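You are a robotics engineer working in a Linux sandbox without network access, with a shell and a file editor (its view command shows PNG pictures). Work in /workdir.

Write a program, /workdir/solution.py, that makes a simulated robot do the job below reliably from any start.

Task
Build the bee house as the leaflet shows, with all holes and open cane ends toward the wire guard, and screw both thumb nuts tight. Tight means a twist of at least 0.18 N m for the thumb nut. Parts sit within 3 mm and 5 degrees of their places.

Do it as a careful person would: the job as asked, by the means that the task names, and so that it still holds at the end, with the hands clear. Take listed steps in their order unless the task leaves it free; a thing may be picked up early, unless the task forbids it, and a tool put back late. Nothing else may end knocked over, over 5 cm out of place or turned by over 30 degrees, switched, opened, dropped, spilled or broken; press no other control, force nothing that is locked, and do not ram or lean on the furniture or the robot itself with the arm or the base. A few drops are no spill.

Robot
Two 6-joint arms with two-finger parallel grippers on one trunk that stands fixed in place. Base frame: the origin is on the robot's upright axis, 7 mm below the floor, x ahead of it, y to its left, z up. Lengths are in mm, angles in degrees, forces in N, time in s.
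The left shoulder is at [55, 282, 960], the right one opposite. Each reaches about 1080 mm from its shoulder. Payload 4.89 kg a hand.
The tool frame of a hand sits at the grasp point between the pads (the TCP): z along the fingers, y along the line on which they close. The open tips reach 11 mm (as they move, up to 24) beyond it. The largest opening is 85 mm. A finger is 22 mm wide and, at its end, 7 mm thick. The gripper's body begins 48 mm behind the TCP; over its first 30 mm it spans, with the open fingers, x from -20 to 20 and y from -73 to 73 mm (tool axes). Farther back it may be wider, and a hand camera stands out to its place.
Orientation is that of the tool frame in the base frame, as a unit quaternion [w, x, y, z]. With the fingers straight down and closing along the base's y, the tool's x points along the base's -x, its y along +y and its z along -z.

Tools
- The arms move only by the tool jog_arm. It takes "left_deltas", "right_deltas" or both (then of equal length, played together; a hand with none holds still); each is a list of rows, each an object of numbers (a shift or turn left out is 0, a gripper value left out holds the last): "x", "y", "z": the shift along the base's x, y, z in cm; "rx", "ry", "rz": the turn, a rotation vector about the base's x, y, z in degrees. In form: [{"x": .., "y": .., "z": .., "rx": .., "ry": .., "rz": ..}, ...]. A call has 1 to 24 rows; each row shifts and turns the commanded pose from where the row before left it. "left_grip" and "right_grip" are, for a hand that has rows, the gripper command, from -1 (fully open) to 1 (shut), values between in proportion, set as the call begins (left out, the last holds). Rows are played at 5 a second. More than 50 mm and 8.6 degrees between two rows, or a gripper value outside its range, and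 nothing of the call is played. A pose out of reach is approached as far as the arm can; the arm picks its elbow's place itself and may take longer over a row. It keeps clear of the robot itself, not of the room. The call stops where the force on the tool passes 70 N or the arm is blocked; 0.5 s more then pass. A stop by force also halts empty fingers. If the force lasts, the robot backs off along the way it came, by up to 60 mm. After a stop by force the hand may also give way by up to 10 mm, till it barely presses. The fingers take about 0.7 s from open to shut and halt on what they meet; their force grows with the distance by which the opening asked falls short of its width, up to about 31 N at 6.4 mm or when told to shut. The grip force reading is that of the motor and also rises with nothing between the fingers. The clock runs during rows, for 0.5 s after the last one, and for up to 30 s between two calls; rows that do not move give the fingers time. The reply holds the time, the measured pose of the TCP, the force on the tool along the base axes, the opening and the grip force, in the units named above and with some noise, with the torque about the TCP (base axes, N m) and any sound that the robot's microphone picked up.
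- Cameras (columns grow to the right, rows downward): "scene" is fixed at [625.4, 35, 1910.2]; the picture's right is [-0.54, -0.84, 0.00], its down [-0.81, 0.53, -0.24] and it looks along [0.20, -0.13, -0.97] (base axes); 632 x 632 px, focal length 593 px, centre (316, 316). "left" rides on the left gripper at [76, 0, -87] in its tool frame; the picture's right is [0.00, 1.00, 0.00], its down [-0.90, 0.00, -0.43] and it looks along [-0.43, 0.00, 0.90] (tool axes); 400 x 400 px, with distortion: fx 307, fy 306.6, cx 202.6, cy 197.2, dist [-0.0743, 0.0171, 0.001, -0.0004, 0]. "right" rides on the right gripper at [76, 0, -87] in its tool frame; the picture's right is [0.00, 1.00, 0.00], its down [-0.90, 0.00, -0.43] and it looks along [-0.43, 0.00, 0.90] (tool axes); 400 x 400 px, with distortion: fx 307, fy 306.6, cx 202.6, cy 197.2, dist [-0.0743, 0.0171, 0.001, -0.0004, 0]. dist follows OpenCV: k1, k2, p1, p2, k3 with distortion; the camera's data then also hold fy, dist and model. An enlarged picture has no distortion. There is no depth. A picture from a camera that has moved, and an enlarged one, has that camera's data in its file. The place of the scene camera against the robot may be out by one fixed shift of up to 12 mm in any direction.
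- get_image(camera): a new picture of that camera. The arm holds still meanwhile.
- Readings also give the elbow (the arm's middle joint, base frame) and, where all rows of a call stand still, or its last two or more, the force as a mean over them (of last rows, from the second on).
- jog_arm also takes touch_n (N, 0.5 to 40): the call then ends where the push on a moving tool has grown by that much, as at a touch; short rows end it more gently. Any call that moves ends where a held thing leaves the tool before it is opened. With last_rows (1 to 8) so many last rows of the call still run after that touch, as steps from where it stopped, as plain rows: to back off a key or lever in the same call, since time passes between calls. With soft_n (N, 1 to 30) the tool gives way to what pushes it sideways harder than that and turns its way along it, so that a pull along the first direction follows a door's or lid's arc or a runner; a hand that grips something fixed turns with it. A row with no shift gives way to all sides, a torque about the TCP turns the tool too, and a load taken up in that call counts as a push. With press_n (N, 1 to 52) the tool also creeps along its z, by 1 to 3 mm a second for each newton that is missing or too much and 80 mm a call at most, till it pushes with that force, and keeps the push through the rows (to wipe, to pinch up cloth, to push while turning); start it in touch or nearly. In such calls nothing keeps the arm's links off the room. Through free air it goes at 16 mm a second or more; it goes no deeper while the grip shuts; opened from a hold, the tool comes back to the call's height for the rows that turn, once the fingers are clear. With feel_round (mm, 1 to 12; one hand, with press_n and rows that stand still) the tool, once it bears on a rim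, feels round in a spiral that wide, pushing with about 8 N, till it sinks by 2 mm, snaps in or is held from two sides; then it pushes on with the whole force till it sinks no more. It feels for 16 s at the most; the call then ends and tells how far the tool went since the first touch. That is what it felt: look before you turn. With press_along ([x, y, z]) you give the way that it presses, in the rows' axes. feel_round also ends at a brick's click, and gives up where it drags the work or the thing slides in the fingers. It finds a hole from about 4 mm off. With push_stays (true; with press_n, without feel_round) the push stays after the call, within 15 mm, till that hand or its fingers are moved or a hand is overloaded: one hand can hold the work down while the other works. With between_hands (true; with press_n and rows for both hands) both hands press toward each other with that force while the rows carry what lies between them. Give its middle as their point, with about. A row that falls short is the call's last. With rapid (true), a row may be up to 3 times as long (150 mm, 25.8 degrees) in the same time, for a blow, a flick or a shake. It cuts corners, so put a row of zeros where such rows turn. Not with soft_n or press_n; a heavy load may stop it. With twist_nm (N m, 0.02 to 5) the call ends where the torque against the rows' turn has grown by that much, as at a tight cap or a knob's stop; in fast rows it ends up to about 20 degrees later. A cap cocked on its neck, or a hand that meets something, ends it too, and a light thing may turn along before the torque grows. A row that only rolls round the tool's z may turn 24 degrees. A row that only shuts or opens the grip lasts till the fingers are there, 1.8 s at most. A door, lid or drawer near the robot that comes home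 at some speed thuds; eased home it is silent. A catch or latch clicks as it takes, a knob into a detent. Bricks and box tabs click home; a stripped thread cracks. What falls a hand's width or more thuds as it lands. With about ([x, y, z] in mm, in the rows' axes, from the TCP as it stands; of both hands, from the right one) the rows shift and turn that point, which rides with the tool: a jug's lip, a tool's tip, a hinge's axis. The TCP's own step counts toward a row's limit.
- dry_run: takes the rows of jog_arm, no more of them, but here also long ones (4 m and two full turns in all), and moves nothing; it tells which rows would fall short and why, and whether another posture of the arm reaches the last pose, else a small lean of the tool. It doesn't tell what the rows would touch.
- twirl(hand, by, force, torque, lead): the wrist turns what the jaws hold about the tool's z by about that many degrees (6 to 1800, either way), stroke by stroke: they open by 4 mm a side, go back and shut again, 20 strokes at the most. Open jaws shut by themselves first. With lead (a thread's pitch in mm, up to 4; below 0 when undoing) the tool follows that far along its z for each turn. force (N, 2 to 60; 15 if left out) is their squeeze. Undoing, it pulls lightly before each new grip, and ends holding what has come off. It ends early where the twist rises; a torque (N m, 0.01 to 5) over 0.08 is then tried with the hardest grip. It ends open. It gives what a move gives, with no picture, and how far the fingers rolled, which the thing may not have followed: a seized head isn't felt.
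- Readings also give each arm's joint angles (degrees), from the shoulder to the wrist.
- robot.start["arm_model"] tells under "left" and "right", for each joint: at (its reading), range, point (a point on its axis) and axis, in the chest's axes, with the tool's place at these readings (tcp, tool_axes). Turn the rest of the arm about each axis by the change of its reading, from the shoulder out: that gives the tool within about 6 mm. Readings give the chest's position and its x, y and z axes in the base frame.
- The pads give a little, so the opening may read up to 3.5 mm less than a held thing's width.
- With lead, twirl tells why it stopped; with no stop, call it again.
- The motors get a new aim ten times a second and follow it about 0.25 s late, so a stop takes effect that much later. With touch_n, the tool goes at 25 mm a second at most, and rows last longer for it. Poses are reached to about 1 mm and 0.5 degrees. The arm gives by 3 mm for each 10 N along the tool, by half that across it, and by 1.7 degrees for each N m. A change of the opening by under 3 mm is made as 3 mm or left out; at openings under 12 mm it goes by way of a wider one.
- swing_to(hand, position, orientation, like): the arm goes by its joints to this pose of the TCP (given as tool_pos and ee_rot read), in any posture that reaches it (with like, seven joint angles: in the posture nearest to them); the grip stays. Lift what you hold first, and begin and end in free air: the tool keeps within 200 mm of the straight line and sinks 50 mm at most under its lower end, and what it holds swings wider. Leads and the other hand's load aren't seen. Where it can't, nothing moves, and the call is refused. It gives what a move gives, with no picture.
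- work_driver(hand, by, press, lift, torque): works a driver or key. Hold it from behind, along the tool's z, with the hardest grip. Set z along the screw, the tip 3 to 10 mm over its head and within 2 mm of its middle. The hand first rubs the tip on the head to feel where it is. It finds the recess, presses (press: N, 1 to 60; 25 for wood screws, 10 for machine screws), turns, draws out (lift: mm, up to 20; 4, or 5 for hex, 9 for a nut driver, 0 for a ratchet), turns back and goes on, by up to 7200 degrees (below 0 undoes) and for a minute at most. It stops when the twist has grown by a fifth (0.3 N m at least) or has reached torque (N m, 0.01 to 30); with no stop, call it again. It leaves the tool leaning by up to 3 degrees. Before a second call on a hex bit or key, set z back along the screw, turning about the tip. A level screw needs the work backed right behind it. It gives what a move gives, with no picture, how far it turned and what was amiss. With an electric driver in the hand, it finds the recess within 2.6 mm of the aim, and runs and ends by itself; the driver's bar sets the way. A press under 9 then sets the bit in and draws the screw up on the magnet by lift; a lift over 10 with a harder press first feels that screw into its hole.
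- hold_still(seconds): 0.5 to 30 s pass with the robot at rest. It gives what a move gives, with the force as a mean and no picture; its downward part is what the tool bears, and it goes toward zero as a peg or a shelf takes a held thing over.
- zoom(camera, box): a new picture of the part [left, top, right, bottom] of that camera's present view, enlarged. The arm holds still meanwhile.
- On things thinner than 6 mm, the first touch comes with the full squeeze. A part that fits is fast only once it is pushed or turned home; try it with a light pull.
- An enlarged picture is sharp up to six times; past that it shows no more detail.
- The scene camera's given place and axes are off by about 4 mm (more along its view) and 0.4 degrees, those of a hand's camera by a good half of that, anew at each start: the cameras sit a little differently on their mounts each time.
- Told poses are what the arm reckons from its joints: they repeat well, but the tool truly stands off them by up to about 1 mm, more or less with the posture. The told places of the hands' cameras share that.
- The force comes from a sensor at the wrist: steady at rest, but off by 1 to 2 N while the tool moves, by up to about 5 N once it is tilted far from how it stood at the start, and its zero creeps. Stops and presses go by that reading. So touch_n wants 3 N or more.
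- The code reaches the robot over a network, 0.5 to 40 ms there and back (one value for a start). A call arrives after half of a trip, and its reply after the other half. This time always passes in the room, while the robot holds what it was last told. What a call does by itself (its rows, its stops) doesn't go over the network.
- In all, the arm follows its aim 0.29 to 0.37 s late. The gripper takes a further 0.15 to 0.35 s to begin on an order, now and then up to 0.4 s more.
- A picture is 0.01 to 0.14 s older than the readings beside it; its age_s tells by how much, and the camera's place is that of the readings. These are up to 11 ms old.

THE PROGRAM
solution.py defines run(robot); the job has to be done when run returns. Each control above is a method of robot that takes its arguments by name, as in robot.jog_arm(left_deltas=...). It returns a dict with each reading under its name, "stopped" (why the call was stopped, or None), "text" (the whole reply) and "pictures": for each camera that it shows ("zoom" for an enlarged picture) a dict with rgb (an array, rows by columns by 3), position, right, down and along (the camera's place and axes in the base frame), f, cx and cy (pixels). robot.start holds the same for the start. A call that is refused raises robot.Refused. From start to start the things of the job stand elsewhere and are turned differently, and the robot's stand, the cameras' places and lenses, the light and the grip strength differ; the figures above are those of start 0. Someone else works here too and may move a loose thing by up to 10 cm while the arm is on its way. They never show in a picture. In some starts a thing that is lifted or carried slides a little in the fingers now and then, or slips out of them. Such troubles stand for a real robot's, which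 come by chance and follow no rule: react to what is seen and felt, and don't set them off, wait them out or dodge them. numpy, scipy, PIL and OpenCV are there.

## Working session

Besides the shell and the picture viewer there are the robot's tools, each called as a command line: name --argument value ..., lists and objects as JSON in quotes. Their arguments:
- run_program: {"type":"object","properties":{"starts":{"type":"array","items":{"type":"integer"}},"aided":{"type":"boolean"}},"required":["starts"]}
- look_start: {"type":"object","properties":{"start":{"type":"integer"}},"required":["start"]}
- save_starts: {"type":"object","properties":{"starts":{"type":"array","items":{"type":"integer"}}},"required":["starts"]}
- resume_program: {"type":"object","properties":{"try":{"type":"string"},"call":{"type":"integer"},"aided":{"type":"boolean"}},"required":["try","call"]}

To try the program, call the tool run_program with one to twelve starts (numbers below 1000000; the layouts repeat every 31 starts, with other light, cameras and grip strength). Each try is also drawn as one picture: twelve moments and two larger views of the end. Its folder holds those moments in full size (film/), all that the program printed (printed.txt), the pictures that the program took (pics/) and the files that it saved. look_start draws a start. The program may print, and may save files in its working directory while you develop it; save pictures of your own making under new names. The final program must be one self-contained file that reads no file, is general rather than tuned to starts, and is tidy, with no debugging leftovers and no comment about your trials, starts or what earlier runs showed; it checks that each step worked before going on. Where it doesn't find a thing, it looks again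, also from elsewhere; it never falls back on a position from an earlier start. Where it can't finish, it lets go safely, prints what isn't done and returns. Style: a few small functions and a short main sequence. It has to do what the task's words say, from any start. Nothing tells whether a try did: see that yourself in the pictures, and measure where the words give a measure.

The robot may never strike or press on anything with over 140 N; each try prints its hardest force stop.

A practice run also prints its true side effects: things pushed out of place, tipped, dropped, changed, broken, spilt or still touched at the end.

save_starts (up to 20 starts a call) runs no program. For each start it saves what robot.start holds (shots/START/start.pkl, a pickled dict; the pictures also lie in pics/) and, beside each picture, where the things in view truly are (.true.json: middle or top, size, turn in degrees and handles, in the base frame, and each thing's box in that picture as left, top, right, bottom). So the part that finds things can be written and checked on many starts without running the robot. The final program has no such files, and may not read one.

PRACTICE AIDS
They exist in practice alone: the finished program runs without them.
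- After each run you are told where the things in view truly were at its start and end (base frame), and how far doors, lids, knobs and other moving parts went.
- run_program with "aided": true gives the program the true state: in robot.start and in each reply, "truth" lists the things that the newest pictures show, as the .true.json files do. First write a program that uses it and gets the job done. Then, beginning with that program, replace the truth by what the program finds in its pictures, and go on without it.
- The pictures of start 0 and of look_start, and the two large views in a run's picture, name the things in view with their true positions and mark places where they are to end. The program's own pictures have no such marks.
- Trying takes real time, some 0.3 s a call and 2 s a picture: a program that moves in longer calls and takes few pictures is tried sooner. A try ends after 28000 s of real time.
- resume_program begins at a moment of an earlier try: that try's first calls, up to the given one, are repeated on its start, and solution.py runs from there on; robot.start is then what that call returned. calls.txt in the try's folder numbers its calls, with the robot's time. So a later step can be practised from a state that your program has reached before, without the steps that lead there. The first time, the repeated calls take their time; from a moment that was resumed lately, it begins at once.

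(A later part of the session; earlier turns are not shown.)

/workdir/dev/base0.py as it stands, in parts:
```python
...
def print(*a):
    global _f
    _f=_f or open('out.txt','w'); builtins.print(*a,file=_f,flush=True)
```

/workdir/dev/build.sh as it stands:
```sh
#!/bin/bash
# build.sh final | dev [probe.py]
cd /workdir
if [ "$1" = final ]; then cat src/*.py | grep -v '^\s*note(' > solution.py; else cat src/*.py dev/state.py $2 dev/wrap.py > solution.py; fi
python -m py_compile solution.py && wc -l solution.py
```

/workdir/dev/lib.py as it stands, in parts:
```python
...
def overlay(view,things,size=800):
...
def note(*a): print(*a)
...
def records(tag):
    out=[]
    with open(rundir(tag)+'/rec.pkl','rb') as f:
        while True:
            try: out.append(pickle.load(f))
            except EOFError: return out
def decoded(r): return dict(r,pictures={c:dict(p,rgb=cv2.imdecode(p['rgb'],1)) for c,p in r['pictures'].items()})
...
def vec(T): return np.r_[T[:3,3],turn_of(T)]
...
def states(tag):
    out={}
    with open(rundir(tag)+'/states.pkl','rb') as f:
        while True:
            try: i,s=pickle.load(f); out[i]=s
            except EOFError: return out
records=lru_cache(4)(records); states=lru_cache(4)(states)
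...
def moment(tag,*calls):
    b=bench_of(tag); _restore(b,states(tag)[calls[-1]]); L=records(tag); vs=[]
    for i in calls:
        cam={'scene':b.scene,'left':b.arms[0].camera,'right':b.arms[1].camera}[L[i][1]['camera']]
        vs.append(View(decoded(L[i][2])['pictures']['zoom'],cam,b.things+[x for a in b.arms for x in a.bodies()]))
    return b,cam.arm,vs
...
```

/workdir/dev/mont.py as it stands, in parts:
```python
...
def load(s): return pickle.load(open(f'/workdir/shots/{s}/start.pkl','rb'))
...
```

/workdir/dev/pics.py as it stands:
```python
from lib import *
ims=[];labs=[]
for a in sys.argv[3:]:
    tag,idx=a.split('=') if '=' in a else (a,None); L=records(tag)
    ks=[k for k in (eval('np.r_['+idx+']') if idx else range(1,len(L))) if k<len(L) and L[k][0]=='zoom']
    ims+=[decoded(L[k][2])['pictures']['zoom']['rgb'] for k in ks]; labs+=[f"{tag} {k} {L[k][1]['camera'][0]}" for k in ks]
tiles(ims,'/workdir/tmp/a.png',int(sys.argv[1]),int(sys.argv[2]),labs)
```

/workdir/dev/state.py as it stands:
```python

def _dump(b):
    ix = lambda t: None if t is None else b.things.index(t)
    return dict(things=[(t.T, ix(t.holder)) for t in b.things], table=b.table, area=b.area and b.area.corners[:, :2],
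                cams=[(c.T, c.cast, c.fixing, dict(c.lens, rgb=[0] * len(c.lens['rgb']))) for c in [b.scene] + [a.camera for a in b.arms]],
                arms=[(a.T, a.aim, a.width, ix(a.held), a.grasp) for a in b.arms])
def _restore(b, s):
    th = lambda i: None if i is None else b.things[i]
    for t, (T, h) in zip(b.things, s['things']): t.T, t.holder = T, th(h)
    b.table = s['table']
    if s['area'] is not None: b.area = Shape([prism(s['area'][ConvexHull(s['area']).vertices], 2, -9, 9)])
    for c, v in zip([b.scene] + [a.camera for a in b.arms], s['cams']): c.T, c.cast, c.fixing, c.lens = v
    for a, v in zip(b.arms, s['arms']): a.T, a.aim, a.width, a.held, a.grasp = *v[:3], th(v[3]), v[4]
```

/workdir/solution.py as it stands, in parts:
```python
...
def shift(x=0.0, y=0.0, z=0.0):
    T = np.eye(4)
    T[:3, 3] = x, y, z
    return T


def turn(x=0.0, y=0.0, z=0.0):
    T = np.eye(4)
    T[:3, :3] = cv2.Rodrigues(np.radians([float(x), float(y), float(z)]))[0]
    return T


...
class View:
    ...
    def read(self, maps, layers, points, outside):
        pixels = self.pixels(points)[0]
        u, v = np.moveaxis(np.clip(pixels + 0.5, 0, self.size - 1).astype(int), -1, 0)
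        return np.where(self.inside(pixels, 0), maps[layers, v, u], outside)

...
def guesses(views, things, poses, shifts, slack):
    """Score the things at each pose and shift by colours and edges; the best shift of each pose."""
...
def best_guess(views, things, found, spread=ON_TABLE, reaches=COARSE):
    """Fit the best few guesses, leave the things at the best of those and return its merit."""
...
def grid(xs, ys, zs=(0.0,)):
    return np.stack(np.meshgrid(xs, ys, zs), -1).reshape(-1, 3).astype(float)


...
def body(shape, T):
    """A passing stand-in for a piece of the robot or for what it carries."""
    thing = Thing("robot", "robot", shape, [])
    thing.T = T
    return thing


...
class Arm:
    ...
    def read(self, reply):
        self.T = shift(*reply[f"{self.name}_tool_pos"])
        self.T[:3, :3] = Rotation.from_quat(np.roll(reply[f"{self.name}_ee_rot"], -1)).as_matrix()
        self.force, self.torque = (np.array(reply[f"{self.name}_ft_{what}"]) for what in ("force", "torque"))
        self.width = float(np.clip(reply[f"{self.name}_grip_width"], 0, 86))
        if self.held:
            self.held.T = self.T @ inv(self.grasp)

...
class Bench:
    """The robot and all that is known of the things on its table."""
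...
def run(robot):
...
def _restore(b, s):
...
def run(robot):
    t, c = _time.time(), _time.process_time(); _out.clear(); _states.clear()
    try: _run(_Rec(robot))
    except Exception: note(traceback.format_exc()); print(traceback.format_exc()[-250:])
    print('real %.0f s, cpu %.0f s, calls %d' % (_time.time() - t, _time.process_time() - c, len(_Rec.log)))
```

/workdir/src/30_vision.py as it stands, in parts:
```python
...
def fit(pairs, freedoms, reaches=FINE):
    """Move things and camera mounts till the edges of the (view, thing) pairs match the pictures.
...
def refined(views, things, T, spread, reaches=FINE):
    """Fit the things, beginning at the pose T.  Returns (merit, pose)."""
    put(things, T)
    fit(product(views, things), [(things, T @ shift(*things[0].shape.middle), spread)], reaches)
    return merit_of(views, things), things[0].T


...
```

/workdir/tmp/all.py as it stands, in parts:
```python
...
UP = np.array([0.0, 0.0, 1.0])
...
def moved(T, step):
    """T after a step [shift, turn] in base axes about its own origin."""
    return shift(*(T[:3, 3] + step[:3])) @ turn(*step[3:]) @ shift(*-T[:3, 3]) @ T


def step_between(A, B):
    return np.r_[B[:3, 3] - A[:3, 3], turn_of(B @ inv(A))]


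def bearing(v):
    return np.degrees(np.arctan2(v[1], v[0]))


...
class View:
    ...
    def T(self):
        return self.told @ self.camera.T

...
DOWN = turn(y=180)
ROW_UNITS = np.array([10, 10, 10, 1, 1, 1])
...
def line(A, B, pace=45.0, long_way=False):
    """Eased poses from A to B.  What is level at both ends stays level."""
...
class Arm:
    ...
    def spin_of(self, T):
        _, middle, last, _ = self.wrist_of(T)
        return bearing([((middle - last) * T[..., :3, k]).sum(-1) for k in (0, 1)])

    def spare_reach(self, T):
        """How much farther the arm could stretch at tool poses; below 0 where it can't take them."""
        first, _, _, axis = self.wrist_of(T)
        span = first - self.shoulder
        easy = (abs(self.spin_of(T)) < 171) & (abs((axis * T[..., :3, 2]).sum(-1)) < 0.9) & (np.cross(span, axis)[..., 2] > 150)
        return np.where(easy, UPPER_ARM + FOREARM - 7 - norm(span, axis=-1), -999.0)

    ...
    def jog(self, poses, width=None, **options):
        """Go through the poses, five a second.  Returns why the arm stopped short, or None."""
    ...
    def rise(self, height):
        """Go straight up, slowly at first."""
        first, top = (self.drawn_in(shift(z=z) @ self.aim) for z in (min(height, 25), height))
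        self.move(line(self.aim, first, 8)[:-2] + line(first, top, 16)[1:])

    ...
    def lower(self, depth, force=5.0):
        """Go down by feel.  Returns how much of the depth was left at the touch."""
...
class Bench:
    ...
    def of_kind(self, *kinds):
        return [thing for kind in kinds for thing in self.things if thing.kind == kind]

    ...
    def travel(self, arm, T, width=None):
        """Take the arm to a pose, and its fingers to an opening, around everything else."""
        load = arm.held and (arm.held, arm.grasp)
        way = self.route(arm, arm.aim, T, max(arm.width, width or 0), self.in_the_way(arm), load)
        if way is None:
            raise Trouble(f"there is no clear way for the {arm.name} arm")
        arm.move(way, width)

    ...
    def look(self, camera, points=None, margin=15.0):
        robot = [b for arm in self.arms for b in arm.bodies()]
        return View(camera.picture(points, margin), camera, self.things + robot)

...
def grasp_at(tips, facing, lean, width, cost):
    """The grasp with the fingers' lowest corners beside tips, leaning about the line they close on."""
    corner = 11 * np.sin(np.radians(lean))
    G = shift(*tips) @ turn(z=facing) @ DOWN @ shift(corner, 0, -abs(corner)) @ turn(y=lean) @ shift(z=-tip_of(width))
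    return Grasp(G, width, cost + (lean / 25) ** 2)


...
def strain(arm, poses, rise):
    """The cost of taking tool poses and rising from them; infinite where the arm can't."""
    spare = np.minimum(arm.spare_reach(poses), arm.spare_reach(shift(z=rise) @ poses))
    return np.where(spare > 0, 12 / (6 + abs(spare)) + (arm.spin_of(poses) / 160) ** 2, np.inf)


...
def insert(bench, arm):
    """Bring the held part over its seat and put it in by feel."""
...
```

View /workdir/tmp/a.png

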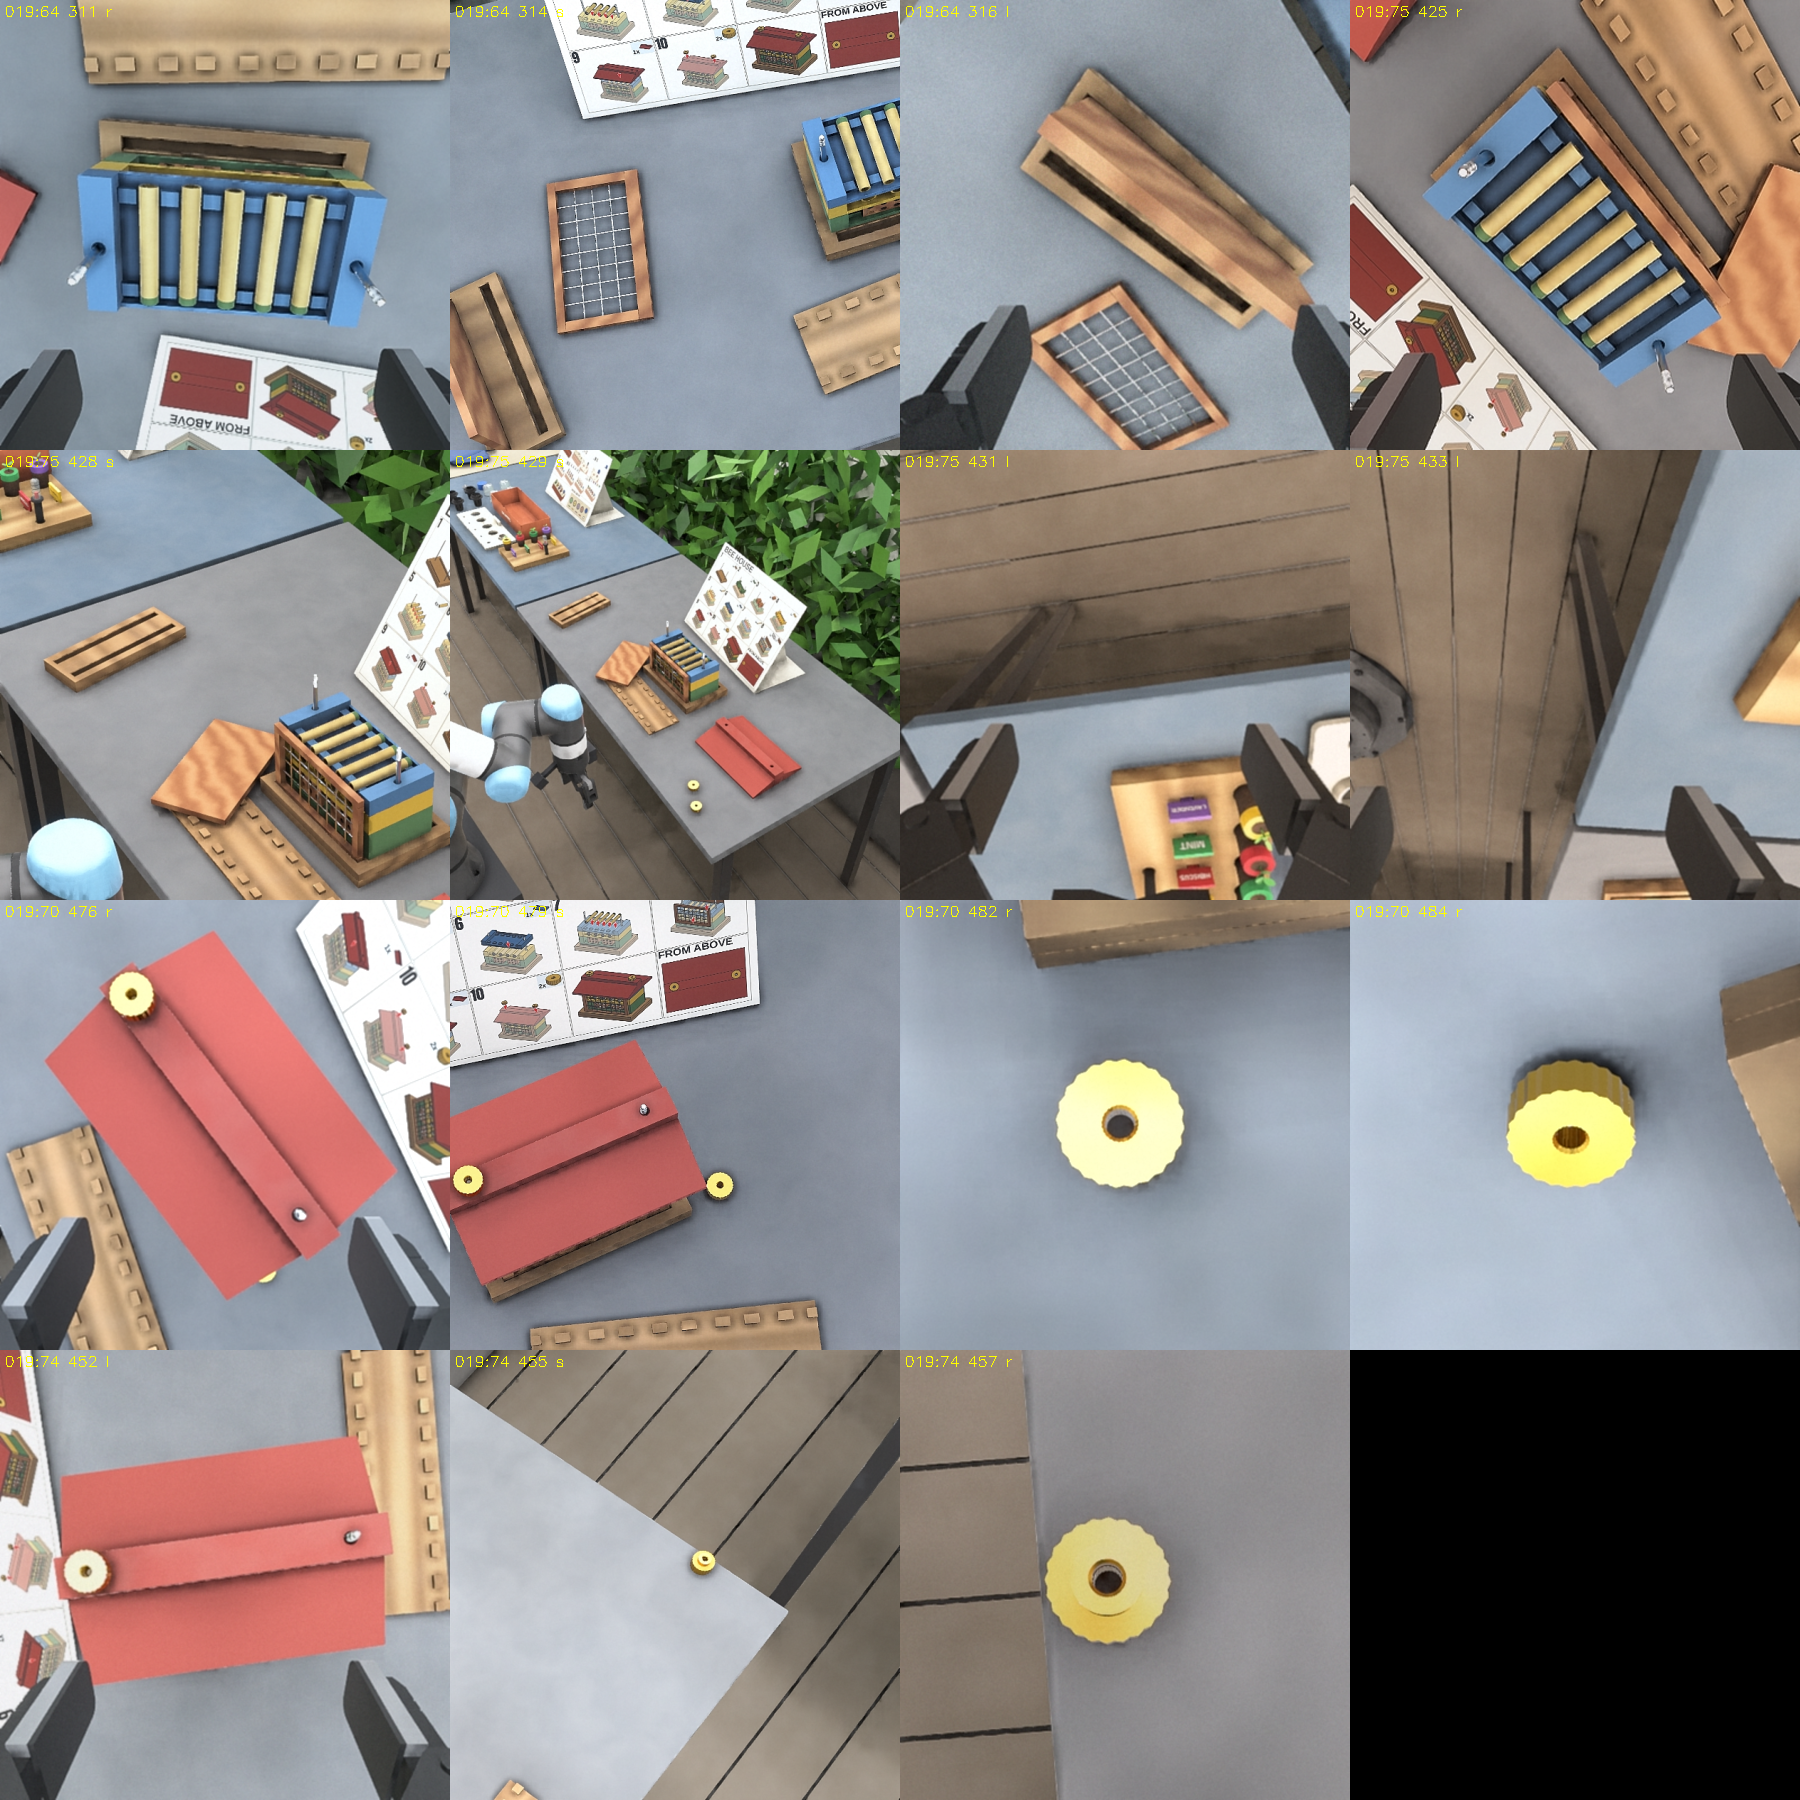

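```bash
cd /workdir && ls -t tmp/*.py | head -20; cat dev/tr.py; python - <<'E'
import pickle
s=pickle.load(open('/workdir/shots/0/start.pkl','rb'))
m=s['arm_model']['left']; print({k:m[k] for k in ('at','range')})
E
sed -n 300,320p runs/019_start64/calls.txt | tr '\n' ';'; awk -F'[][ ]' '$2>=471 && $2<=492' runs/019_start70/out.txt | cut -c1-200
```

```text
tmp/all.py
tmp/t2.py
tmp/t1.py
tmp/g.py
tmp/v.py
tmp/h.py
tmp/study2.py
tmp/c.py
tmp/probe2.py
tmp/study.py
tmp/cstat.py
tmp/cal.py
tmp/probe1.py
import json,pickle,numpy as np
def truth(s):
    out=[]
    for c in ('scene','left','right'):
        t=json.load(open(f'/workdir/shots/{s}/pics/000_{c}.true.json'))
        for x in [v for v in t.values() if isinstance(v,list)][0]:
            if not any(y['name']==x['name'] and y['centre']==x['centre'] for y in out): out.append(x)
    return out
if __name__=='__main__':
  names=set()
  for s in range(40):
    T=truth(s)
    names|={(x['name'],tuple(x['size'])) for x in T}
    f=lambda x:'(%4d %4d %4d)'%(x['centre'][0],x['centre'][1],x['yaw'])
    g=lambda n,h=None:' '.join(f(x) for x in T if x['name']==n and (h is None or x['size'][2]==h))
    cs=sorted([x for x in T if 'cane' in x['name']],key=lambda x:-x['centre'][1])
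    print('%2d'%s,'F',g('bee house floor'),'G',g('nest tray',44),'Y',g('nest tray',30),'B',g('nest tray',25),'bl',g('drilled block'),'P',g('back panel'),'C',f(cs[0]),f(cs[-1]),''.join(('T' if 'thick' in x['name'] else 't')+('+' if x['yaw']>0 else '-') for x in cs))
  print(names)
  for s in range(40):
    d=pickle.load(open(f'/workdir/shots/{s}/start.pkl','rb'));p=d['pictures']['scene'];l=d['pictures']['left']
    print(s,p['position'],p['along'],p['f'],p['rgb'].shape,p.get('dist'),'|',d['left_tool_pos'],d['right_tool_pos'],d['left_ee_rot'],d['right_ee_rot'],l['f'],l['cx'],l['cy'],l['position']-d['left_tool_pos'],l['along'],d['chest position'])
{'at': [2.14, 23.41, 0.0, 81.58, 104.97, 89.97, 2.15], 'range': [[-170.0, 170.0], [-95.0, 112.0], [0.0, 0.0], [2.0, 164.0], [-66.0, 273.0], [-170.0, 170.0], [-175.0, 175.0]]}
300 676.6 s jog_arm;301 678.7 s jog_arm;302 679.9 s jog_arm;303 682.9 s jog_arm;304 686.7 s jog_arm;305 688.0 s jog_arm;306 691.0 s jog_arm;307 696.8 s jog_arm;308 698.6 s jog_arm;309 704.9 s jog_arm;310 707.4 s jog_arm;311 707.4 s zoom;312 714.0 s jog_arm;313 715.6 s jog_arm;314 715.6 s zoom;315 726.8 s jog_arm;316 726.8 s zoom;317 732.4 s jog_arm;318 732.4 s zoom;319 738.3 s jog_arm;320 741.3 s jog_arm;[471 1026s] TROUBLE thumb nut something slipped out of the right hand [ 944.1  -151.59  954.26]
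[476 1037s] inspect floor right 0.93 [920.88 -39.11  -1.48  -0.08  -0.24 -67.48]
[479 1046s] FIND thumb nut scene False 0.73 [ 944.05 -151.64  946.61] [ 924.74 -205.38  741.16]
[484 1059s] inspect thumb nut right 0.83 [ 924.41 -205.77   -0.18   -1.23   -0.36  -79.98]
[484 1059s] seated? thumb nut [  64.31  -60.56 -164.27    0.      0.      0.  ]
[484 1059s] direct thumb nut right 1.3 [ -0.    -5.25  29.82  18.82 -18.82  88.56]
[485 1067s] TROUBLE thumb nut the right arm stopped short (None) [ 924.48 -205.62  748.63]
[487 1071s] TROUBLE thumb nut the right arm stopped short (None) [ 924.48 -205.62  748.63]
[492 1083s] inspect floor right 0.85 [920.16 -36.44  -1.48  -0.08  -0.24 -67.79]
```

```bash
cd /workdir && awk -F'[][ ]' '$2>=432 && $2<=455' runs/019_start72/out.txt | cut -c1-160; echo; grep -h "seated?" runs/019_*/out.txt | grep -E "guard|panel" | grep -E "\[ *-?0\. +-?0\. " | awk '{print $3,$4,$5,$6,$7,$8,$9,$10}' | tr -d '[' | awk '{printf "%s:%s ",$2,$6}'; echo; awk -F'[][ ]' '$2>=305 && $2<=333' runs/019_start79/out.txt | cut -c1-160;  awk -F'[][ ]' '$2>=283 && $2<=300' runs/019_start65/out.txt | cut -c1-160
```

```text
[432 1016s] lowered 24 left 0.0 [-2.3 -2.8  0. ] [ 0.2  -0.3   0.16]
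[433 1018s] gripped 9.2 [-1.9 -3.5  0.3] [ 0.22 -0.2   0.25]
[443 1043s] recheck back panel 0.16 0.89 [-16.12   0.22  -6.88   0.29   8.03  -0.01]
[443 1043s] confirm floor 0.65 [-0.15 -0.53 -0.21  0.03 -0.06  0.43]
[445 1051s] lowered 100 left 0.1999999999999318 [ 1.8  1.1 -0.3] [-0.07  0.17 -0.15]
[447 1054s] settled 1 [-0.1  -0.52  0.47  0.18  0.08 -0.04]
[448 1056s] lowered 11 left 0.6999999999999318 [ 1.5  0.8 -0.8] [-0.11  0.15 -0.12]
[448 1056s] dipped 1 [ 0.01  0.03 -0.02]
[449 1058s] slid [ 0.06 -0.02 -0.02] [ 1.2  1.7 -0.6]
[453 1068s] lowered 62.66565277495985 left 7.665652774959881 [ 2.6  2.1 -0.3] [-0.2   0.16 -0.27]
[454 1071s] seated? back panel [-0.    0.01  2.66 -0.    0.    0.  ]
[454 1071s] TROUBLE back panel the back panel does not sit right [970.62   5.52 805.18]

wire:0.62 back:-0.32 wire:0.12 back:-0.98 wire:-0.52 back:-0.67 back:0.49 wire:-1.06 back:-0.8 wire:0.17 wire:-0.81 back:-1.08 wire:0.26 back:-0.31 wire:0.95 wire:-0.76 back:-0.1 
[305 692s] confirm thin cane 0.86 [ 1.94 -0.93 -0.31 -0.    0.02  0.46]
[306 695s] settled 0 [ 0.08 -0.48  0.46 -0.22 -0.22  0.11]
[307 697s] lowered 24 left 0.0 [-0.1  0.6  0.1] [-0.08 -0.01  0.02]
[308 698s] gripped 12.9 [0.  0.7 0.3] [-0.11 -0.01  0.02]
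[313 708s] recheck thin cane 0.69 0.81 [ 0.01  2.43 -4.61  3.98  0.    0.04]
[313 708s] confirm floor 0.75 [-0.25 -0.57  0.81 -0.05  0.05  0.05]
[315 712s] settled 1 [ 0.03  0.09  0.56 -0.23  0.01  0.23]
[316 715s] lowered 30.0 left -0.10000000000002274 [ 0.8 -0.4 -0.4] [0.07 0.11 0.03]
[320 719s] recheck thin cane 0.49 0.84 [ 0.01 -2.98 -0.29 -0.02  0.   -0.06]
[320 719s] seated? thin cane [-0.24 -2.63 -0.19 -0.02  0.   -0.27]
[320 719s] TROUBLE thin cane the thin cane does not sit right [893.33 158.61 855.42]
[324 728s] inspect floor left 0.86 [893.19 159.84   0.64  -0.47  -0.1    4.72]
[327 736s] FIND thin cane scene False 0.18 [893.33 158.61 855.42] [619.84 193.33 748.97]
[327 736s] FIND thin cane scene True 0.75 [893.33 158.61 855.42] [892.81 157.09 857.08]
[332 752s] either [0.71 0.49]
[332 752s] inspect thin cane left 0.71 [893.56 158.23 111.21  -0.1    4.06   4.23]
[332 752s] seated? thin cane [ 0.4  -2.53 -1.94  0.53  4.14 -0.47]
[332 752s] TROUBLE thin cane the thin cane is out of reach [893.56 158.23 853.68]
[283 641s] settled 0 [ 0.42 -0.33  0.03 -0.08  0.25 -0.15]
[284 643s] lowered 24 left 0.0 [ 0.3  0.  -0.8] [-0.01 -0.01  0.02]
[285 644s] gripped 12.9 [ 0.3 -0.2 -0.8] [ 0.02 -0.02  0.03]
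[290 655s] recheck thin cane 0.61 0.78 [ 0.02  2.54 -1.76 -0.04  0.14  0.01]
[290 655s] confirm floor 0.73 [ 0.21  0.31  0.28  0.04 -0.08  0.03]
[291 658s] settled 0 [ 0.45 -0.23 -0.2   0.31 -0.14 -0.12]
[292 661s] lowered 30.0 left -0.20000000000004547 [ 0.3  0.6 -0.5] [-0.11  0.05  0.01]
[296 665s] recheck thin cane 0.38 0.72 [ 0.01 -3.4  -0.62 -0.05  0.    0.  ]
[296 665s] seated? thin cane [ 0.45 -2.95 -0.68 -0.05  0.    0.05]
[296 665s] TROUBLE thin cane the thin cane does not sit right [853.9  132.48 847.33]
[300 675s] inspect floor left 0.77 [ 883.22  131.      1.08   -0.07    0.4  -177.63]
```

```bash
cd /workdir/dev && cat > ../tmp/t3.py <<'E'
import sys,os; sys.path.insert(0,"/workdir/dev"); from lib import *
ims=[]
for tag,i in (('019:79',312),('019:65',289),('019:79',319)):
    b,arm,vs=moment(tag,i); p=arm.held or min(b.of_kind('cane'),key=lambda c:norm(c.middle-arm.T[:3,3]))
    print(tag,vec(inv(p.T)@arm.T)); ims.append(overlay(vs[0],[p],600))
tiles(ims,'/workdir/tmp/a.png',3,600,['']*3)
E
python ../tmp/t3.py; grep -h "recheck" ../runs/019_*/out.txt | awk '{ if ($7>$6+0.115) print}' | cut -c1-110
```

```text
019:79 [   0.      0.34   19.24  127.18 -127.18    0.21]
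019:65 [   0.     -2.86   21.43 -120.74  120.74   13.09]
019:79 [   0.19   -1.6    66.19  124.73 -125.33    4.15]
[196 497s] recheck thick cane 0.6 0.87 [ 0.02 -0.17 -1.6  -2.05 -0.   -0.01]
[296 702s] recheck thin cane 0.53 0.8 [ 0.05  1.71 -3.99 -1.27  0.04 -0.06]
[303 714s] recheck thin cane 0.56 0.82 [ 0.01 -2.8  -0.08 -0.03 -0.    0.  ]
[451 1049s] recheck roof 0.9 0 [ 0.  0.  0. -0.  0. -0.]
[290 655s] recheck thin cane 0.61 0.78 [ 0.02  2.54 -1.76 -0.04  0.14  0.01]
[296 665s] recheck thin cane 0.38 0.72 [ 0.01 -3.4  -0.62 -0.05  0.    0.  ]
[417 947s] recheck roof 0.79 0.8 [ 0.34 -0.01 -0.02 -0.02  0.04  0.  ]
[141 365s] recheck yellow tray 0.11 0.67 [ -0.21  -6.55 -14.92 -17.71   0.26   0.17]
[358 827s] recheck wire guard 0.51 0.77 [ 0.12 -0.07 -1.62 -0.12  0.2   0.32]
[427 995s] recheck roof 0.72 0.73 [ 0.54 -0.01 -0.02  0.01  0.05 -0.01]
[168 403s] recheck thick cane 0.46 0.61 [ 0.12  1.3  -3.08  0.52  0.13 -0.12]
[174 412s] recheck thick cane 0.67 0.87 [-0.   -1.24 -0.41 -0.04  0.    0.01]
[250 565s] recheck thin cane 0.57 0.73 [ 0.07  1.31 -2.11 -0.79  0.04 -0.1 ]
[289 634s] recheck thin cane 0.62 0.78 [-0.   -1.35  0.03 -0.02 -0.    0.05]
[324 715s] recheck wire guard 0.58 0.72 [-0.21 -0.41 -1.08 -0.32 -0.33 -0.24]
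[402 908s] recheck roof 0.29 0.82 [-1.15  0.31 -2.58  0.53 -0.74  0.28]
[410 918s] recheck roof 0.83 0.85 [ 1.29 -0.02  0.   -0.03  0.12  0.01]
[415 925s] recheck roof 0.83 0.85 [ 0.93  0.02  0.07 -0.01  0.13 -0.  ]
[423 935s] recheck roof 0.83 0.86 [0.47 0.   0.02 0.01 0.05 0.  ]
[429 943s] recheck roof 0.81 0.85 [ 0.89  0.03  0.09 -0.01  0.12 -0.01]
[436 953s] recheck roof 0.81 0.85 [ 0.95 -0.03 -0.13 -0.01 -0.06  0.01]
[423 981s] recheck roof 0.85 0.86 [ 0.44 -0.   -0.02 -0.    0.03 -0.  ]
[271 658s] recheck thick cane 0.53 0.86 [ 0.07 -0.72 -0.2  -3.48 -0.    0.14]
[288 697s] recheck blue tray 0.51 0.79 [-0.15  0.16 -2.56 -2.15  0.4   0.11]
[413 972s] recheck wire guard 0.29 0.84 [-0.06 -0.33 -5.2  -0.24  0.14  0.11]
[443 1043s] recheck back panel 0.16 0.89 [-16.12   0.22  -6.88   0.29   8.03  -0.01]
[235 540s] recheck blue tray 0.55 0.67 [ 0.    0.03 -0.17  0.08  0.04  0.01]
[309 710s] recheck thin cane 0.76 0.89 [-0.01  0.08 -0.33 -0.04 -0.    0.05]
[452 1030s] recheck roof 0.92 0 [ 0.  0.  0.  0.  0. -0.]
[114 298s] recheck drilled block 0.61 0.88 [ 0.05  1.75 -2.06  4.62 -0.06 -0.03]
[120 308s] recheck drilled block 0.77 0.89 [-0.   -0.38  0.32  0.01  0.    0.  ]
[174 424s] recheck thick cane 0.52 0.82 [ 0.   -0.47 -1.83 -0.46  0.03  0.04]
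[417 972s] recheck roof 0.89 0 [0. 0. 0. 0. 0. 0.]
[297 708s] recheck thin cane 0.58 0.8 [-0.01 -1.52 -0.12 -0.03 -0.    0.04]
[326 769s] recheck thin cane 0.65 0.79 [ 0.04  2.08 -0.48 -1.59  0.15  0.13]
[332 779s] recheck thin cane 0.64 0.82 [ 0.01 -1.   -0.28 -0.03  0.   -0.03]
[562 1336s] recheck roof 0.87 0 [-0.  0.  0.  0. -0. -0.]
[84 227s] recheck green tray 0.53 0.75 [-0.14 -1.73 -1.68 -3.51  0.34  0.03]
[105 272s] recheck drilled block 0.65 0.77 [-0.06 -0.98  0.09  0.11  0.01  0.14]
[154 386s] recheck yellow tray 0.27 0.67 [  0.06  -5.18 -12.46 -14.89   0.4    0.17]
[205 491s] recheck thick cane 0.64 0.79 [ 0.05  0.77 -3.54  5.46  0.02  0.09]
[233 552s] recheck thick cane 0.66 0.83 [ 0.03  0.87 -2.45  1.31 -0.    0.1 ]
[272 628s] recheck thin cane 0.56 0.85 [ 0.02 -0.92 -3.37  3.11 -0.04  0.02]
[277 636s] recheck thin cane 0.55 0.86 [ 0.01  1.22 -1.96  6.05 -0.04  0.08]
[313 708s] recheck thin cane 0.69 0.81 [ 0.01  2.43 -4.61  3.98  0.    0.04]
[320 719s] recheck thin cane 0.49 0.84 [ 0.01 -2.98 -0.29 -0.02  0.   -0.06]
```

View /workdir/tmp/a.png

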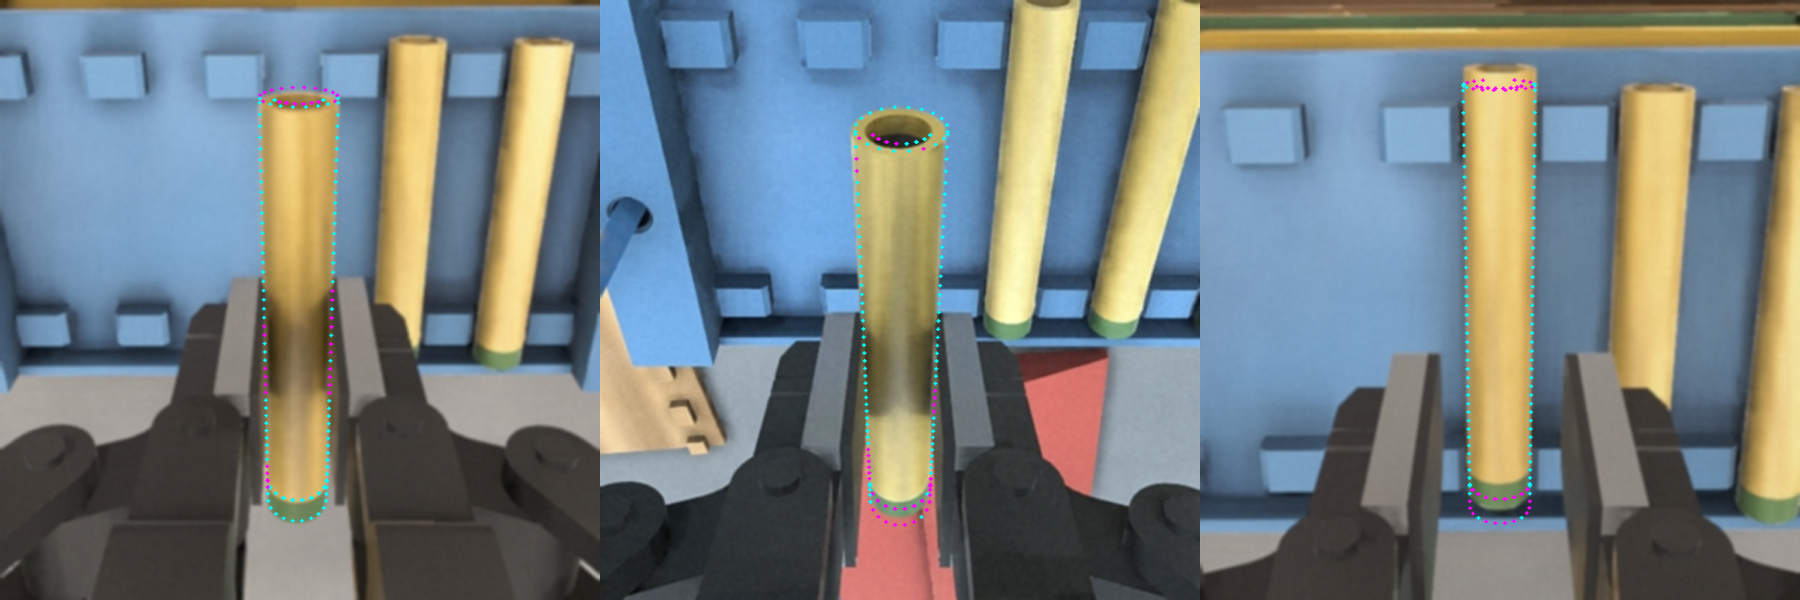

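```bash
cd /workdir/dev && cat > mkresume.py <<'E'
# mkresume.py TAG CALL body.py -> builds solution.py that restores the last state before CALL and runs body's probe(bench)
from lib import *
import base64,os
tag,call=sys.argv[1],int(sys.argv[2]); S=states(tag); k=max(i for i in S if i<=call); L=records(tag)
st=decoded(L[0][2]); st={a:b for a,b in st.items() if a not in('truth','text')}; st['pictures']={c:dict(p,rgb=[0]*len(p['rgb'])) for c,p in st['pictures'].items()}
blob=base64.b64encode(pickle.dumps((S[k],st))).decode()
open('/workdir/tmp/probe.py','w').write(f'''
import base64, pickle
_S,_start=pickle.loads(base64.b64decode("{blob}"))
def resumed(robot):
    now=robot.start; robot.start=_start; b=Bench(robot); _restore(b,_S)
    for a in b.arms:
        if a.held and (now[a.name+'_grip_width']<3 or now[a.name+'_grasp_force']<3): a.held=None
        a.read(now); a.aim=a.T
    return b
'''+open(sys.argv[3]).read()+'\ndef run(robot): probe(resumed(robot))\n')
os.system('/workdir/dev/build.sh dev tmp/probe.py'); print('state',k)
E
cat > ../tmp/t1.py <<'E'
import sys; sys.path.insert(0,"/workdir/dev"); from lib import *
L=records('019:64')
for i in (314,316,318):
    print([x for x in L[i][2]['truth'] if 'guard' in x['name'] or 'stand' in x['name'] or 'table' in x['name']])
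b,arm,vs=moment('019:64',314,316); g=b.of_kind('panel')[0]
poses=[turn(z=y)@turn(x=90)@shift(0,4.5,-55) for y in range(0,360,4)]
print(best_guess(vs,[g],guesses(vs,[g],poses,grid(range(750,950,4),range(250,450,4),[b.table]),8)),vec(g.T),g.middle,b.table)
print(repr(g.T.round(4).tolist()))
tiles([overlay(v,[g],500) for v in vs],'/workdir/tmp/a.png',2,500,['']*2)
E
python ../tmp/t1.py
```

```text
[]
[]
[]
0.2854956753160346 [955.85 238.68 737.68  65.99 -75.71 -78.14] [901.49 248.26 737.68] 731.6853064737837
[[-0.1735, -0.0065, -0.9848, 955.852], [-0.9841, -0.037, 0.1736, 238.676], [-0.0376, 0.9993, 0.0, 737.6835], [0.0, 0.0, 0.0, 1.0]]
```

View /workdir/tmp/a.png

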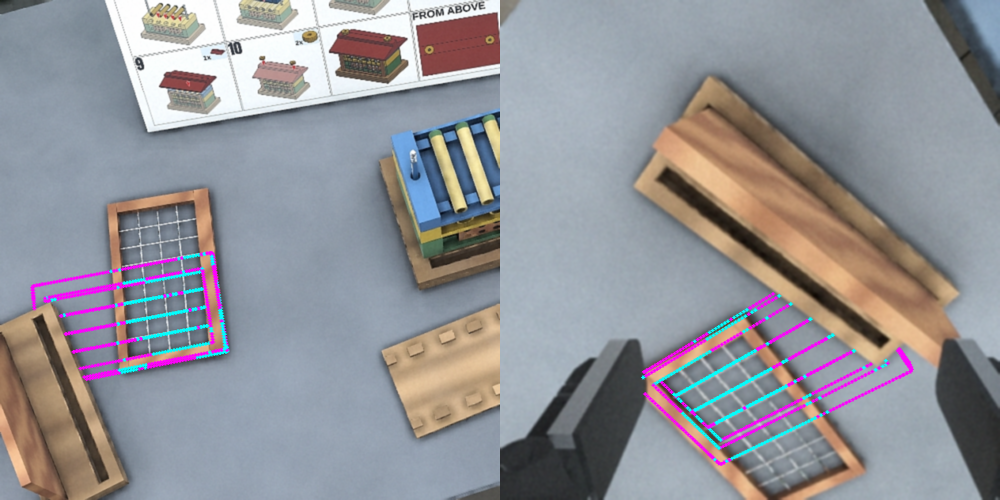

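```bash
cd /workdir && python - <<'E'
import re
p='src/30_vision.py'; s=open(p).read()
s=s.replace("""    fit(product(views, things), [(things, T @ shift(*things[0].shape.middle), spread)], reaches)""","""    fit(product(views, things), [(things, shift(*things[0].middle) @ turn(z=bearing(T[:3, 0])), spread)], reaches)""")
open(p,'w').write(s)
E
cd dev; sed -i 's/range(750,950,4),range(250,450,4)/range(750,1050,4),range(100,450,4)/' ../tmp/t1.py; python ../tmp/t1.py | tail -2 | tee ../tmp/o.txt
cat > ../tmp/body.py <<E
def probe(b):
    g=b.of_kind('panel')[0]; g.T=np.array($(tail -1 ../tmp/o.txt)); g.T[:3,:3]=Rotation.from_matrix(g.T[:3,:3]).as_matrix(); g.holder=None
    arm=b.arms[0]
    def see(t):
        v=b.look(arm.camera); before=g.T
        poses=[shift(*g.middle)@turn(z=y)@shift(*-g.middle)@g.T for y in range(-36,37,3)]
        m=best_guess([v],[g],guesses([v],[g],poses,grid(range(-70,71,3),range(-70,71,3)),6))
        note(t,round(m,2),g.middle,bearing(g.T[:3,0]),arm.T[:3,3],arm.force,arm.torque,arm.width)
    T=min([grasp_at(g.middle+4.5*UP,bearing(g.T[:3,0])+f,l,85,0).G for f in (0,180) for l in (-24,-12,0,12,24)],key=lambda T:strain(arm,T,45))
    b.travel(arm,shift(z=45)@T,85); see('above')
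    arm.lower(48,5); see('touch')
    r=arm.jog(line(arm.aim,shift(-50,0)@arm.aim,5),press_n=8,press_along=[0,0,-1]); arm.aim=arm.T; see('drag8 %s'%r)
    r=arm.jog(line(arm.aim,moved(arm.aim,np.r_[0,0,0,0,0,25]),8),press_n=8,press_along=[0,0,-1]); arm.aim=arm.T; see('turn %s'%r)
    r=arm.jog(line(arm.aim,moved(arm.aim,np.r_[0,0,0,0,0,-25]),8),press_n=8,press_along=[0,0,-1]); arm.aim=arm.T; see('back %s'%r)
    r=arm.jog(line(arm.aim,moved(arm.aim,np.r_[-70,30,0,0,0,-15]),10),press_n=5,press_along=[0,0,-1]); arm.aim=arm.T; see('both %s'%r)
    arm.rise(45); see('up')
    for y in (500,200,-100):
        b.travel(arm,shift(600,y,b.table+250)@DOWN); b.look(arm.camera)
    for y,yaw,roll in product((500,200,-100),(-45,0,45),(-90,90)):
        T=shift(560,y,b.table+10)@turn(z=yaw)@turn(y=90)@turn(z=roll); H=shift(z=150)@T
        rows=[dict(zip(("x","y","z","rx","ry","rz"),(step_between(A,B)/ROW_UNITS).tolist())) for A,B in ((arm.T,H),(H,T))]
        note(y,yaw,roll,arm.spare_reach(T).round(),arm.spin_of(T).round(),b.robot.dry_run(left_deltas=rows)['text'][:260].replace('\n',' '))
E
python mkresume.py 019:64 318 ../tmp/body.py
```

```text
0.7543315210271191 [919.98 145.32 736.19  12.99 120.8  120.8 ] [931.71 199.26 736.19] 731.6853064737837
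[[-0.9771, -0.0, 0.2126, 919.9789], [0.2126, -0.0, 0.9771, 145.3242], [-0.0, 1.0, 0.0, 736.1868], [0.0, 0.0, 0.0, 1.0]]
1703 solution.py
state 318
```

resume_program --try "019_start64" --call 318 --aided true

```text
start 64: the program ran to its end; ended at 775 s after 38 calls; force stops 0; side effects: none; picture: runs/020_start64/film.png
truly, at the start (base frame, mm): bee house floor middle [881.0, -168.0, 820.0], turned -95.0 degrees; nest tray middle [834.0, 157.0, 754.0], turned -97.0 degrees; drilled block middle [674.0, -352.0, 749.0], turned 98.0 degrees; drilled block middle [674.0, -459.0, 749.0], turned -70.0 degrees; nest tray middle [977.0, 156.0, 747.0], turned -93.0 degrees; thick bamboo cane middle [718.0, -35.0, 746.0], turned -90.0 degrees; thick bamboo cane middle [718.0, -101.0, 746.0], turned -90.0 degrees; thick bamboo cane middle [718.0, -167.0, 746.0], turned 90.0 degrees; thick bamboo cane middle [719.0, -237.0, 746.0], turned -90.0 degrees; nest tray middle [697.0, 148.0, 744.0], turned -92.0 degrees; thin bamboo cane middle [718.0, -5.0, 744.0], turned -90.0 degrees; thin bamboo cane middle [718.0, -71.0, 744.0], turned 90.0 degrees; thin bamboo cane middle [718.0, -137.0, 744.0], turned -90.0 degrees; thin bamboo cane middle [719.0, -203.0, 744.0], turned -90.0 degrees; thin bamboo cane middle [719.0, -269.0, 744.0], turned -90.0 degrees; back panel middle [835.0, 370.0, 793.0], turned 5.0 degrees
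truly, at the end (base frame, mm): bee house floor middle [881.0, -168.0, 820.0], turned -95.0 degrees; nest tray middle [880.0, -168.0, 778.0], turned -95.0 degrees; drilled block middle [877.0, -204.0, 781.0], turned -94.0 degrees; drilled block middle [883.0, -132.0, 781.0], turned -95.0 degrees; nest tray middle [881.0, -167.0, 815.0], turned -95.0 degrees; thick bamboo cane middle [880.0, -185.0, 816.0], turned -95.0 degrees; thick bamboo cane middle [882.0, -150.0, 817.0], turned -95.0 degrees; thick bamboo cane middle [878.0, -220.0, 817.0], turned -95.0 degrees; thick bamboo cane middle [885.0, -115.0, 817.0], turned -95.0 degrees; nest tray middle [881.0, -168.0, 842.0], turned -95.0 degrees; thin bamboo cane middle [878.0, -196.0, 844.0], turned -95.0 degrees; thin bamboo cane middle [877.0, -226.0, 844.0], turned -95.0 degrees; thin bamboo cane middle [881.0, -167.0, 844.0], turned -95.0 degrees; thin bamboo cane middle [884.0, -139.0, 844.0], turned -95.0 degrees; thin bamboo cane middle [886.0, -110.0, 844.0], turned -95.0 degrees; back panel middle [835.0, 385.0, 793.0], turned -3.0 degrees
real 42 s, cpu 3 s, calls 38
```

```bash
cd /workdir/dev; cat ../runs/020_start64/out.txt | cut -c1-230; python pics.py 5 360 020:64
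```

```text
[2 737s] above 0.88 [932.29 199.23 736.19] 167.65946756079236 [931.6 199.1 800.2] [1.2 0.4 1.3] [-0.05  0.2  -0.04] 85.1
[3 741s] lowered 48 left 3.0 [ 0.6 -0.1  5.4] [-0.05  0.3  -0.05]
[4 741s] touch 0.72 [932.39 199.22 736.19] 168.07909229625662 [931.7 199.1 755.2] [ 0.6 -0.1  5.4] [-0.05  0.3  -0.05] 85.1
[6 745s] drag8 None 0.83 [883.68 199.25 736.19] 167.8267063051672 [883.9 198.9 755.1] [ 4.8 -0.9  8.6] [-0.04  0.3   0.06] 85.6
[8 749s] turn None 0.71 [887.27 200.07 736.19] 167.7611135655746 [881.8 197.8 752.8] [-1.6 -0.6  7.9] [-0.37  0.23 -0.17] 86.0
[10 752s] back None 0.8 [878.4  203.42 736.2 ] 166.9657732551558 [883.2 198.2 752.9] [ 3.8 -1.6  8.8] [-0.25  0.27  0.16] 86.0
[12 756s] both None 0.82 [809.43 235.04 736.2 ] 153.3274998824587 [813.5 228.5 753.1] [ 3.9 -1.5  5.4] [-0.08  0.36  0.03] 86.0
[14 759s] up 0.85 [808.84 235.21 736.2 ] 153.16690323789328 [811.7 229.2 796. ] [ 1.5 -0.3  0.5] [ 0.04  0.19 -0.04] 85.1
[21 774s] 500 -45 -90 -999.0 -90.0 every row is in reach
[22 774s] 500 -45 90 -999.0 90.0 left hand would fall short: row 1, 2 (row 1: the arm can't take that pose from this posture; short by 51.0 mm and 12.0 degrees; another posture of the arm reaches the last pose)
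[23 774s] 500 0 -90 415.0 90.0 left hand would fall short: row 1, 2 (row 1: joint 4 at its end (1 is at the shoulder); short by 85.0 mm and 18.0 degrees; another posture of the arm reaches the last pose)
[24 774s] 500 0 90 415.0 -90.0 left hand would fall short: row 1, 2 (row 1: joint 4 at its end (1 is at the shoulder); short by 93.0 mm and 18.0 degrees; another posture of the arm reaches the last pose)
[25 774s] 500 45 -90 363.0 90.0 left hand would fall short: row 1, 2 (row 1: joint 4 at its end (1 is at the shoulder); short by 46.0 mm and 11.0 degrees; another posture of the arm reaches the last pose)
[26 774s] 500 45 90 363.0 -90.0 left hand would fall short: row 1, 2 (row 1: joint 4 at its end (1 is at the shoulder); short by 12.0 mm and 2.0 degrees; another posture of the arm reaches the last pose)
[27 774s] 200 -45 -90 370.0 90.0 left hand would fall short: row 1, 2 (row 1: joint 4 at its end (1 is at the shoulder); short by 9.0 mm and 3.0 degrees; another posture of the arm reaches the last pose)
[28 774s] 200 -45 90 370.0 -90.0 left hand would fall short: row 1, 2 (row 1: joint 4 at its end (1 is at the shoulder); short by 24.0 mm and 11.0 degrees; another posture of the arm reaches the last pose)
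[29 774s] 200 0 -90 365.0 90.0 left hand would fall short: row 1, 2 (row 1: joint 4 at its end (1 is at the shoulder); short by 15.0 mm and 5.0 degrees; another posture of the arm reaches the last pose)
[30 774s] 200 0 90 365.0 -90.0 left hand would fall short: row 1, 2 (row 1: joint 4 at its end (1 is at the shoulder); short by 9.0 mm and 3.0 degrees; another posture of the arm reaches the last pose)
[31 774s] 200 45 -90 -999.0 90.0 left hand would fall short: row 1, 2 (row 1: the arm would meet the robot's body; short by 44.0 mm and 21.0 degrees; no clear posture reaches the last pose from here; it does with the tool turned b
[32 774s] 200 45 90 -999.0 -90.0 left hand would fall short: row 1, 2 (row 1: joint 5 at its end (1 is at the shoulder); short by 25.0 mm and 9.0 degrees; no clear posture reaches the last pose from here; it does with the tool tur
[33 774s] -100 -45 -90 250.0 90.0 every row is in reach
[34 774s] -100 -45 90 250.0 -90.0 every row is in reach
[35 774s] -100 0 -90 162.0 90.0 every row is in reach
[36 774s] -100 0 90 162.0 -90.0 every row is in reach
[37 774s] -100 45 -90 -999.0 -90.0 left hand would fall short: row 1, 2 (row 1: joint 5 at its end (1 is at the shoulder); short by 15.0 mm and 23.0 degrees; no clear posture reaches the last pose from here; it does with the tool 
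[38 774s] -100 45 90 -999.0 90.0 left hand would fall short: row 1, 2 (row 1: the arm would meet the robot's body; short by 31.0 mm and 32.0 degrees; no clear posture reaches the last pose from here; it does with the tool turned b
```

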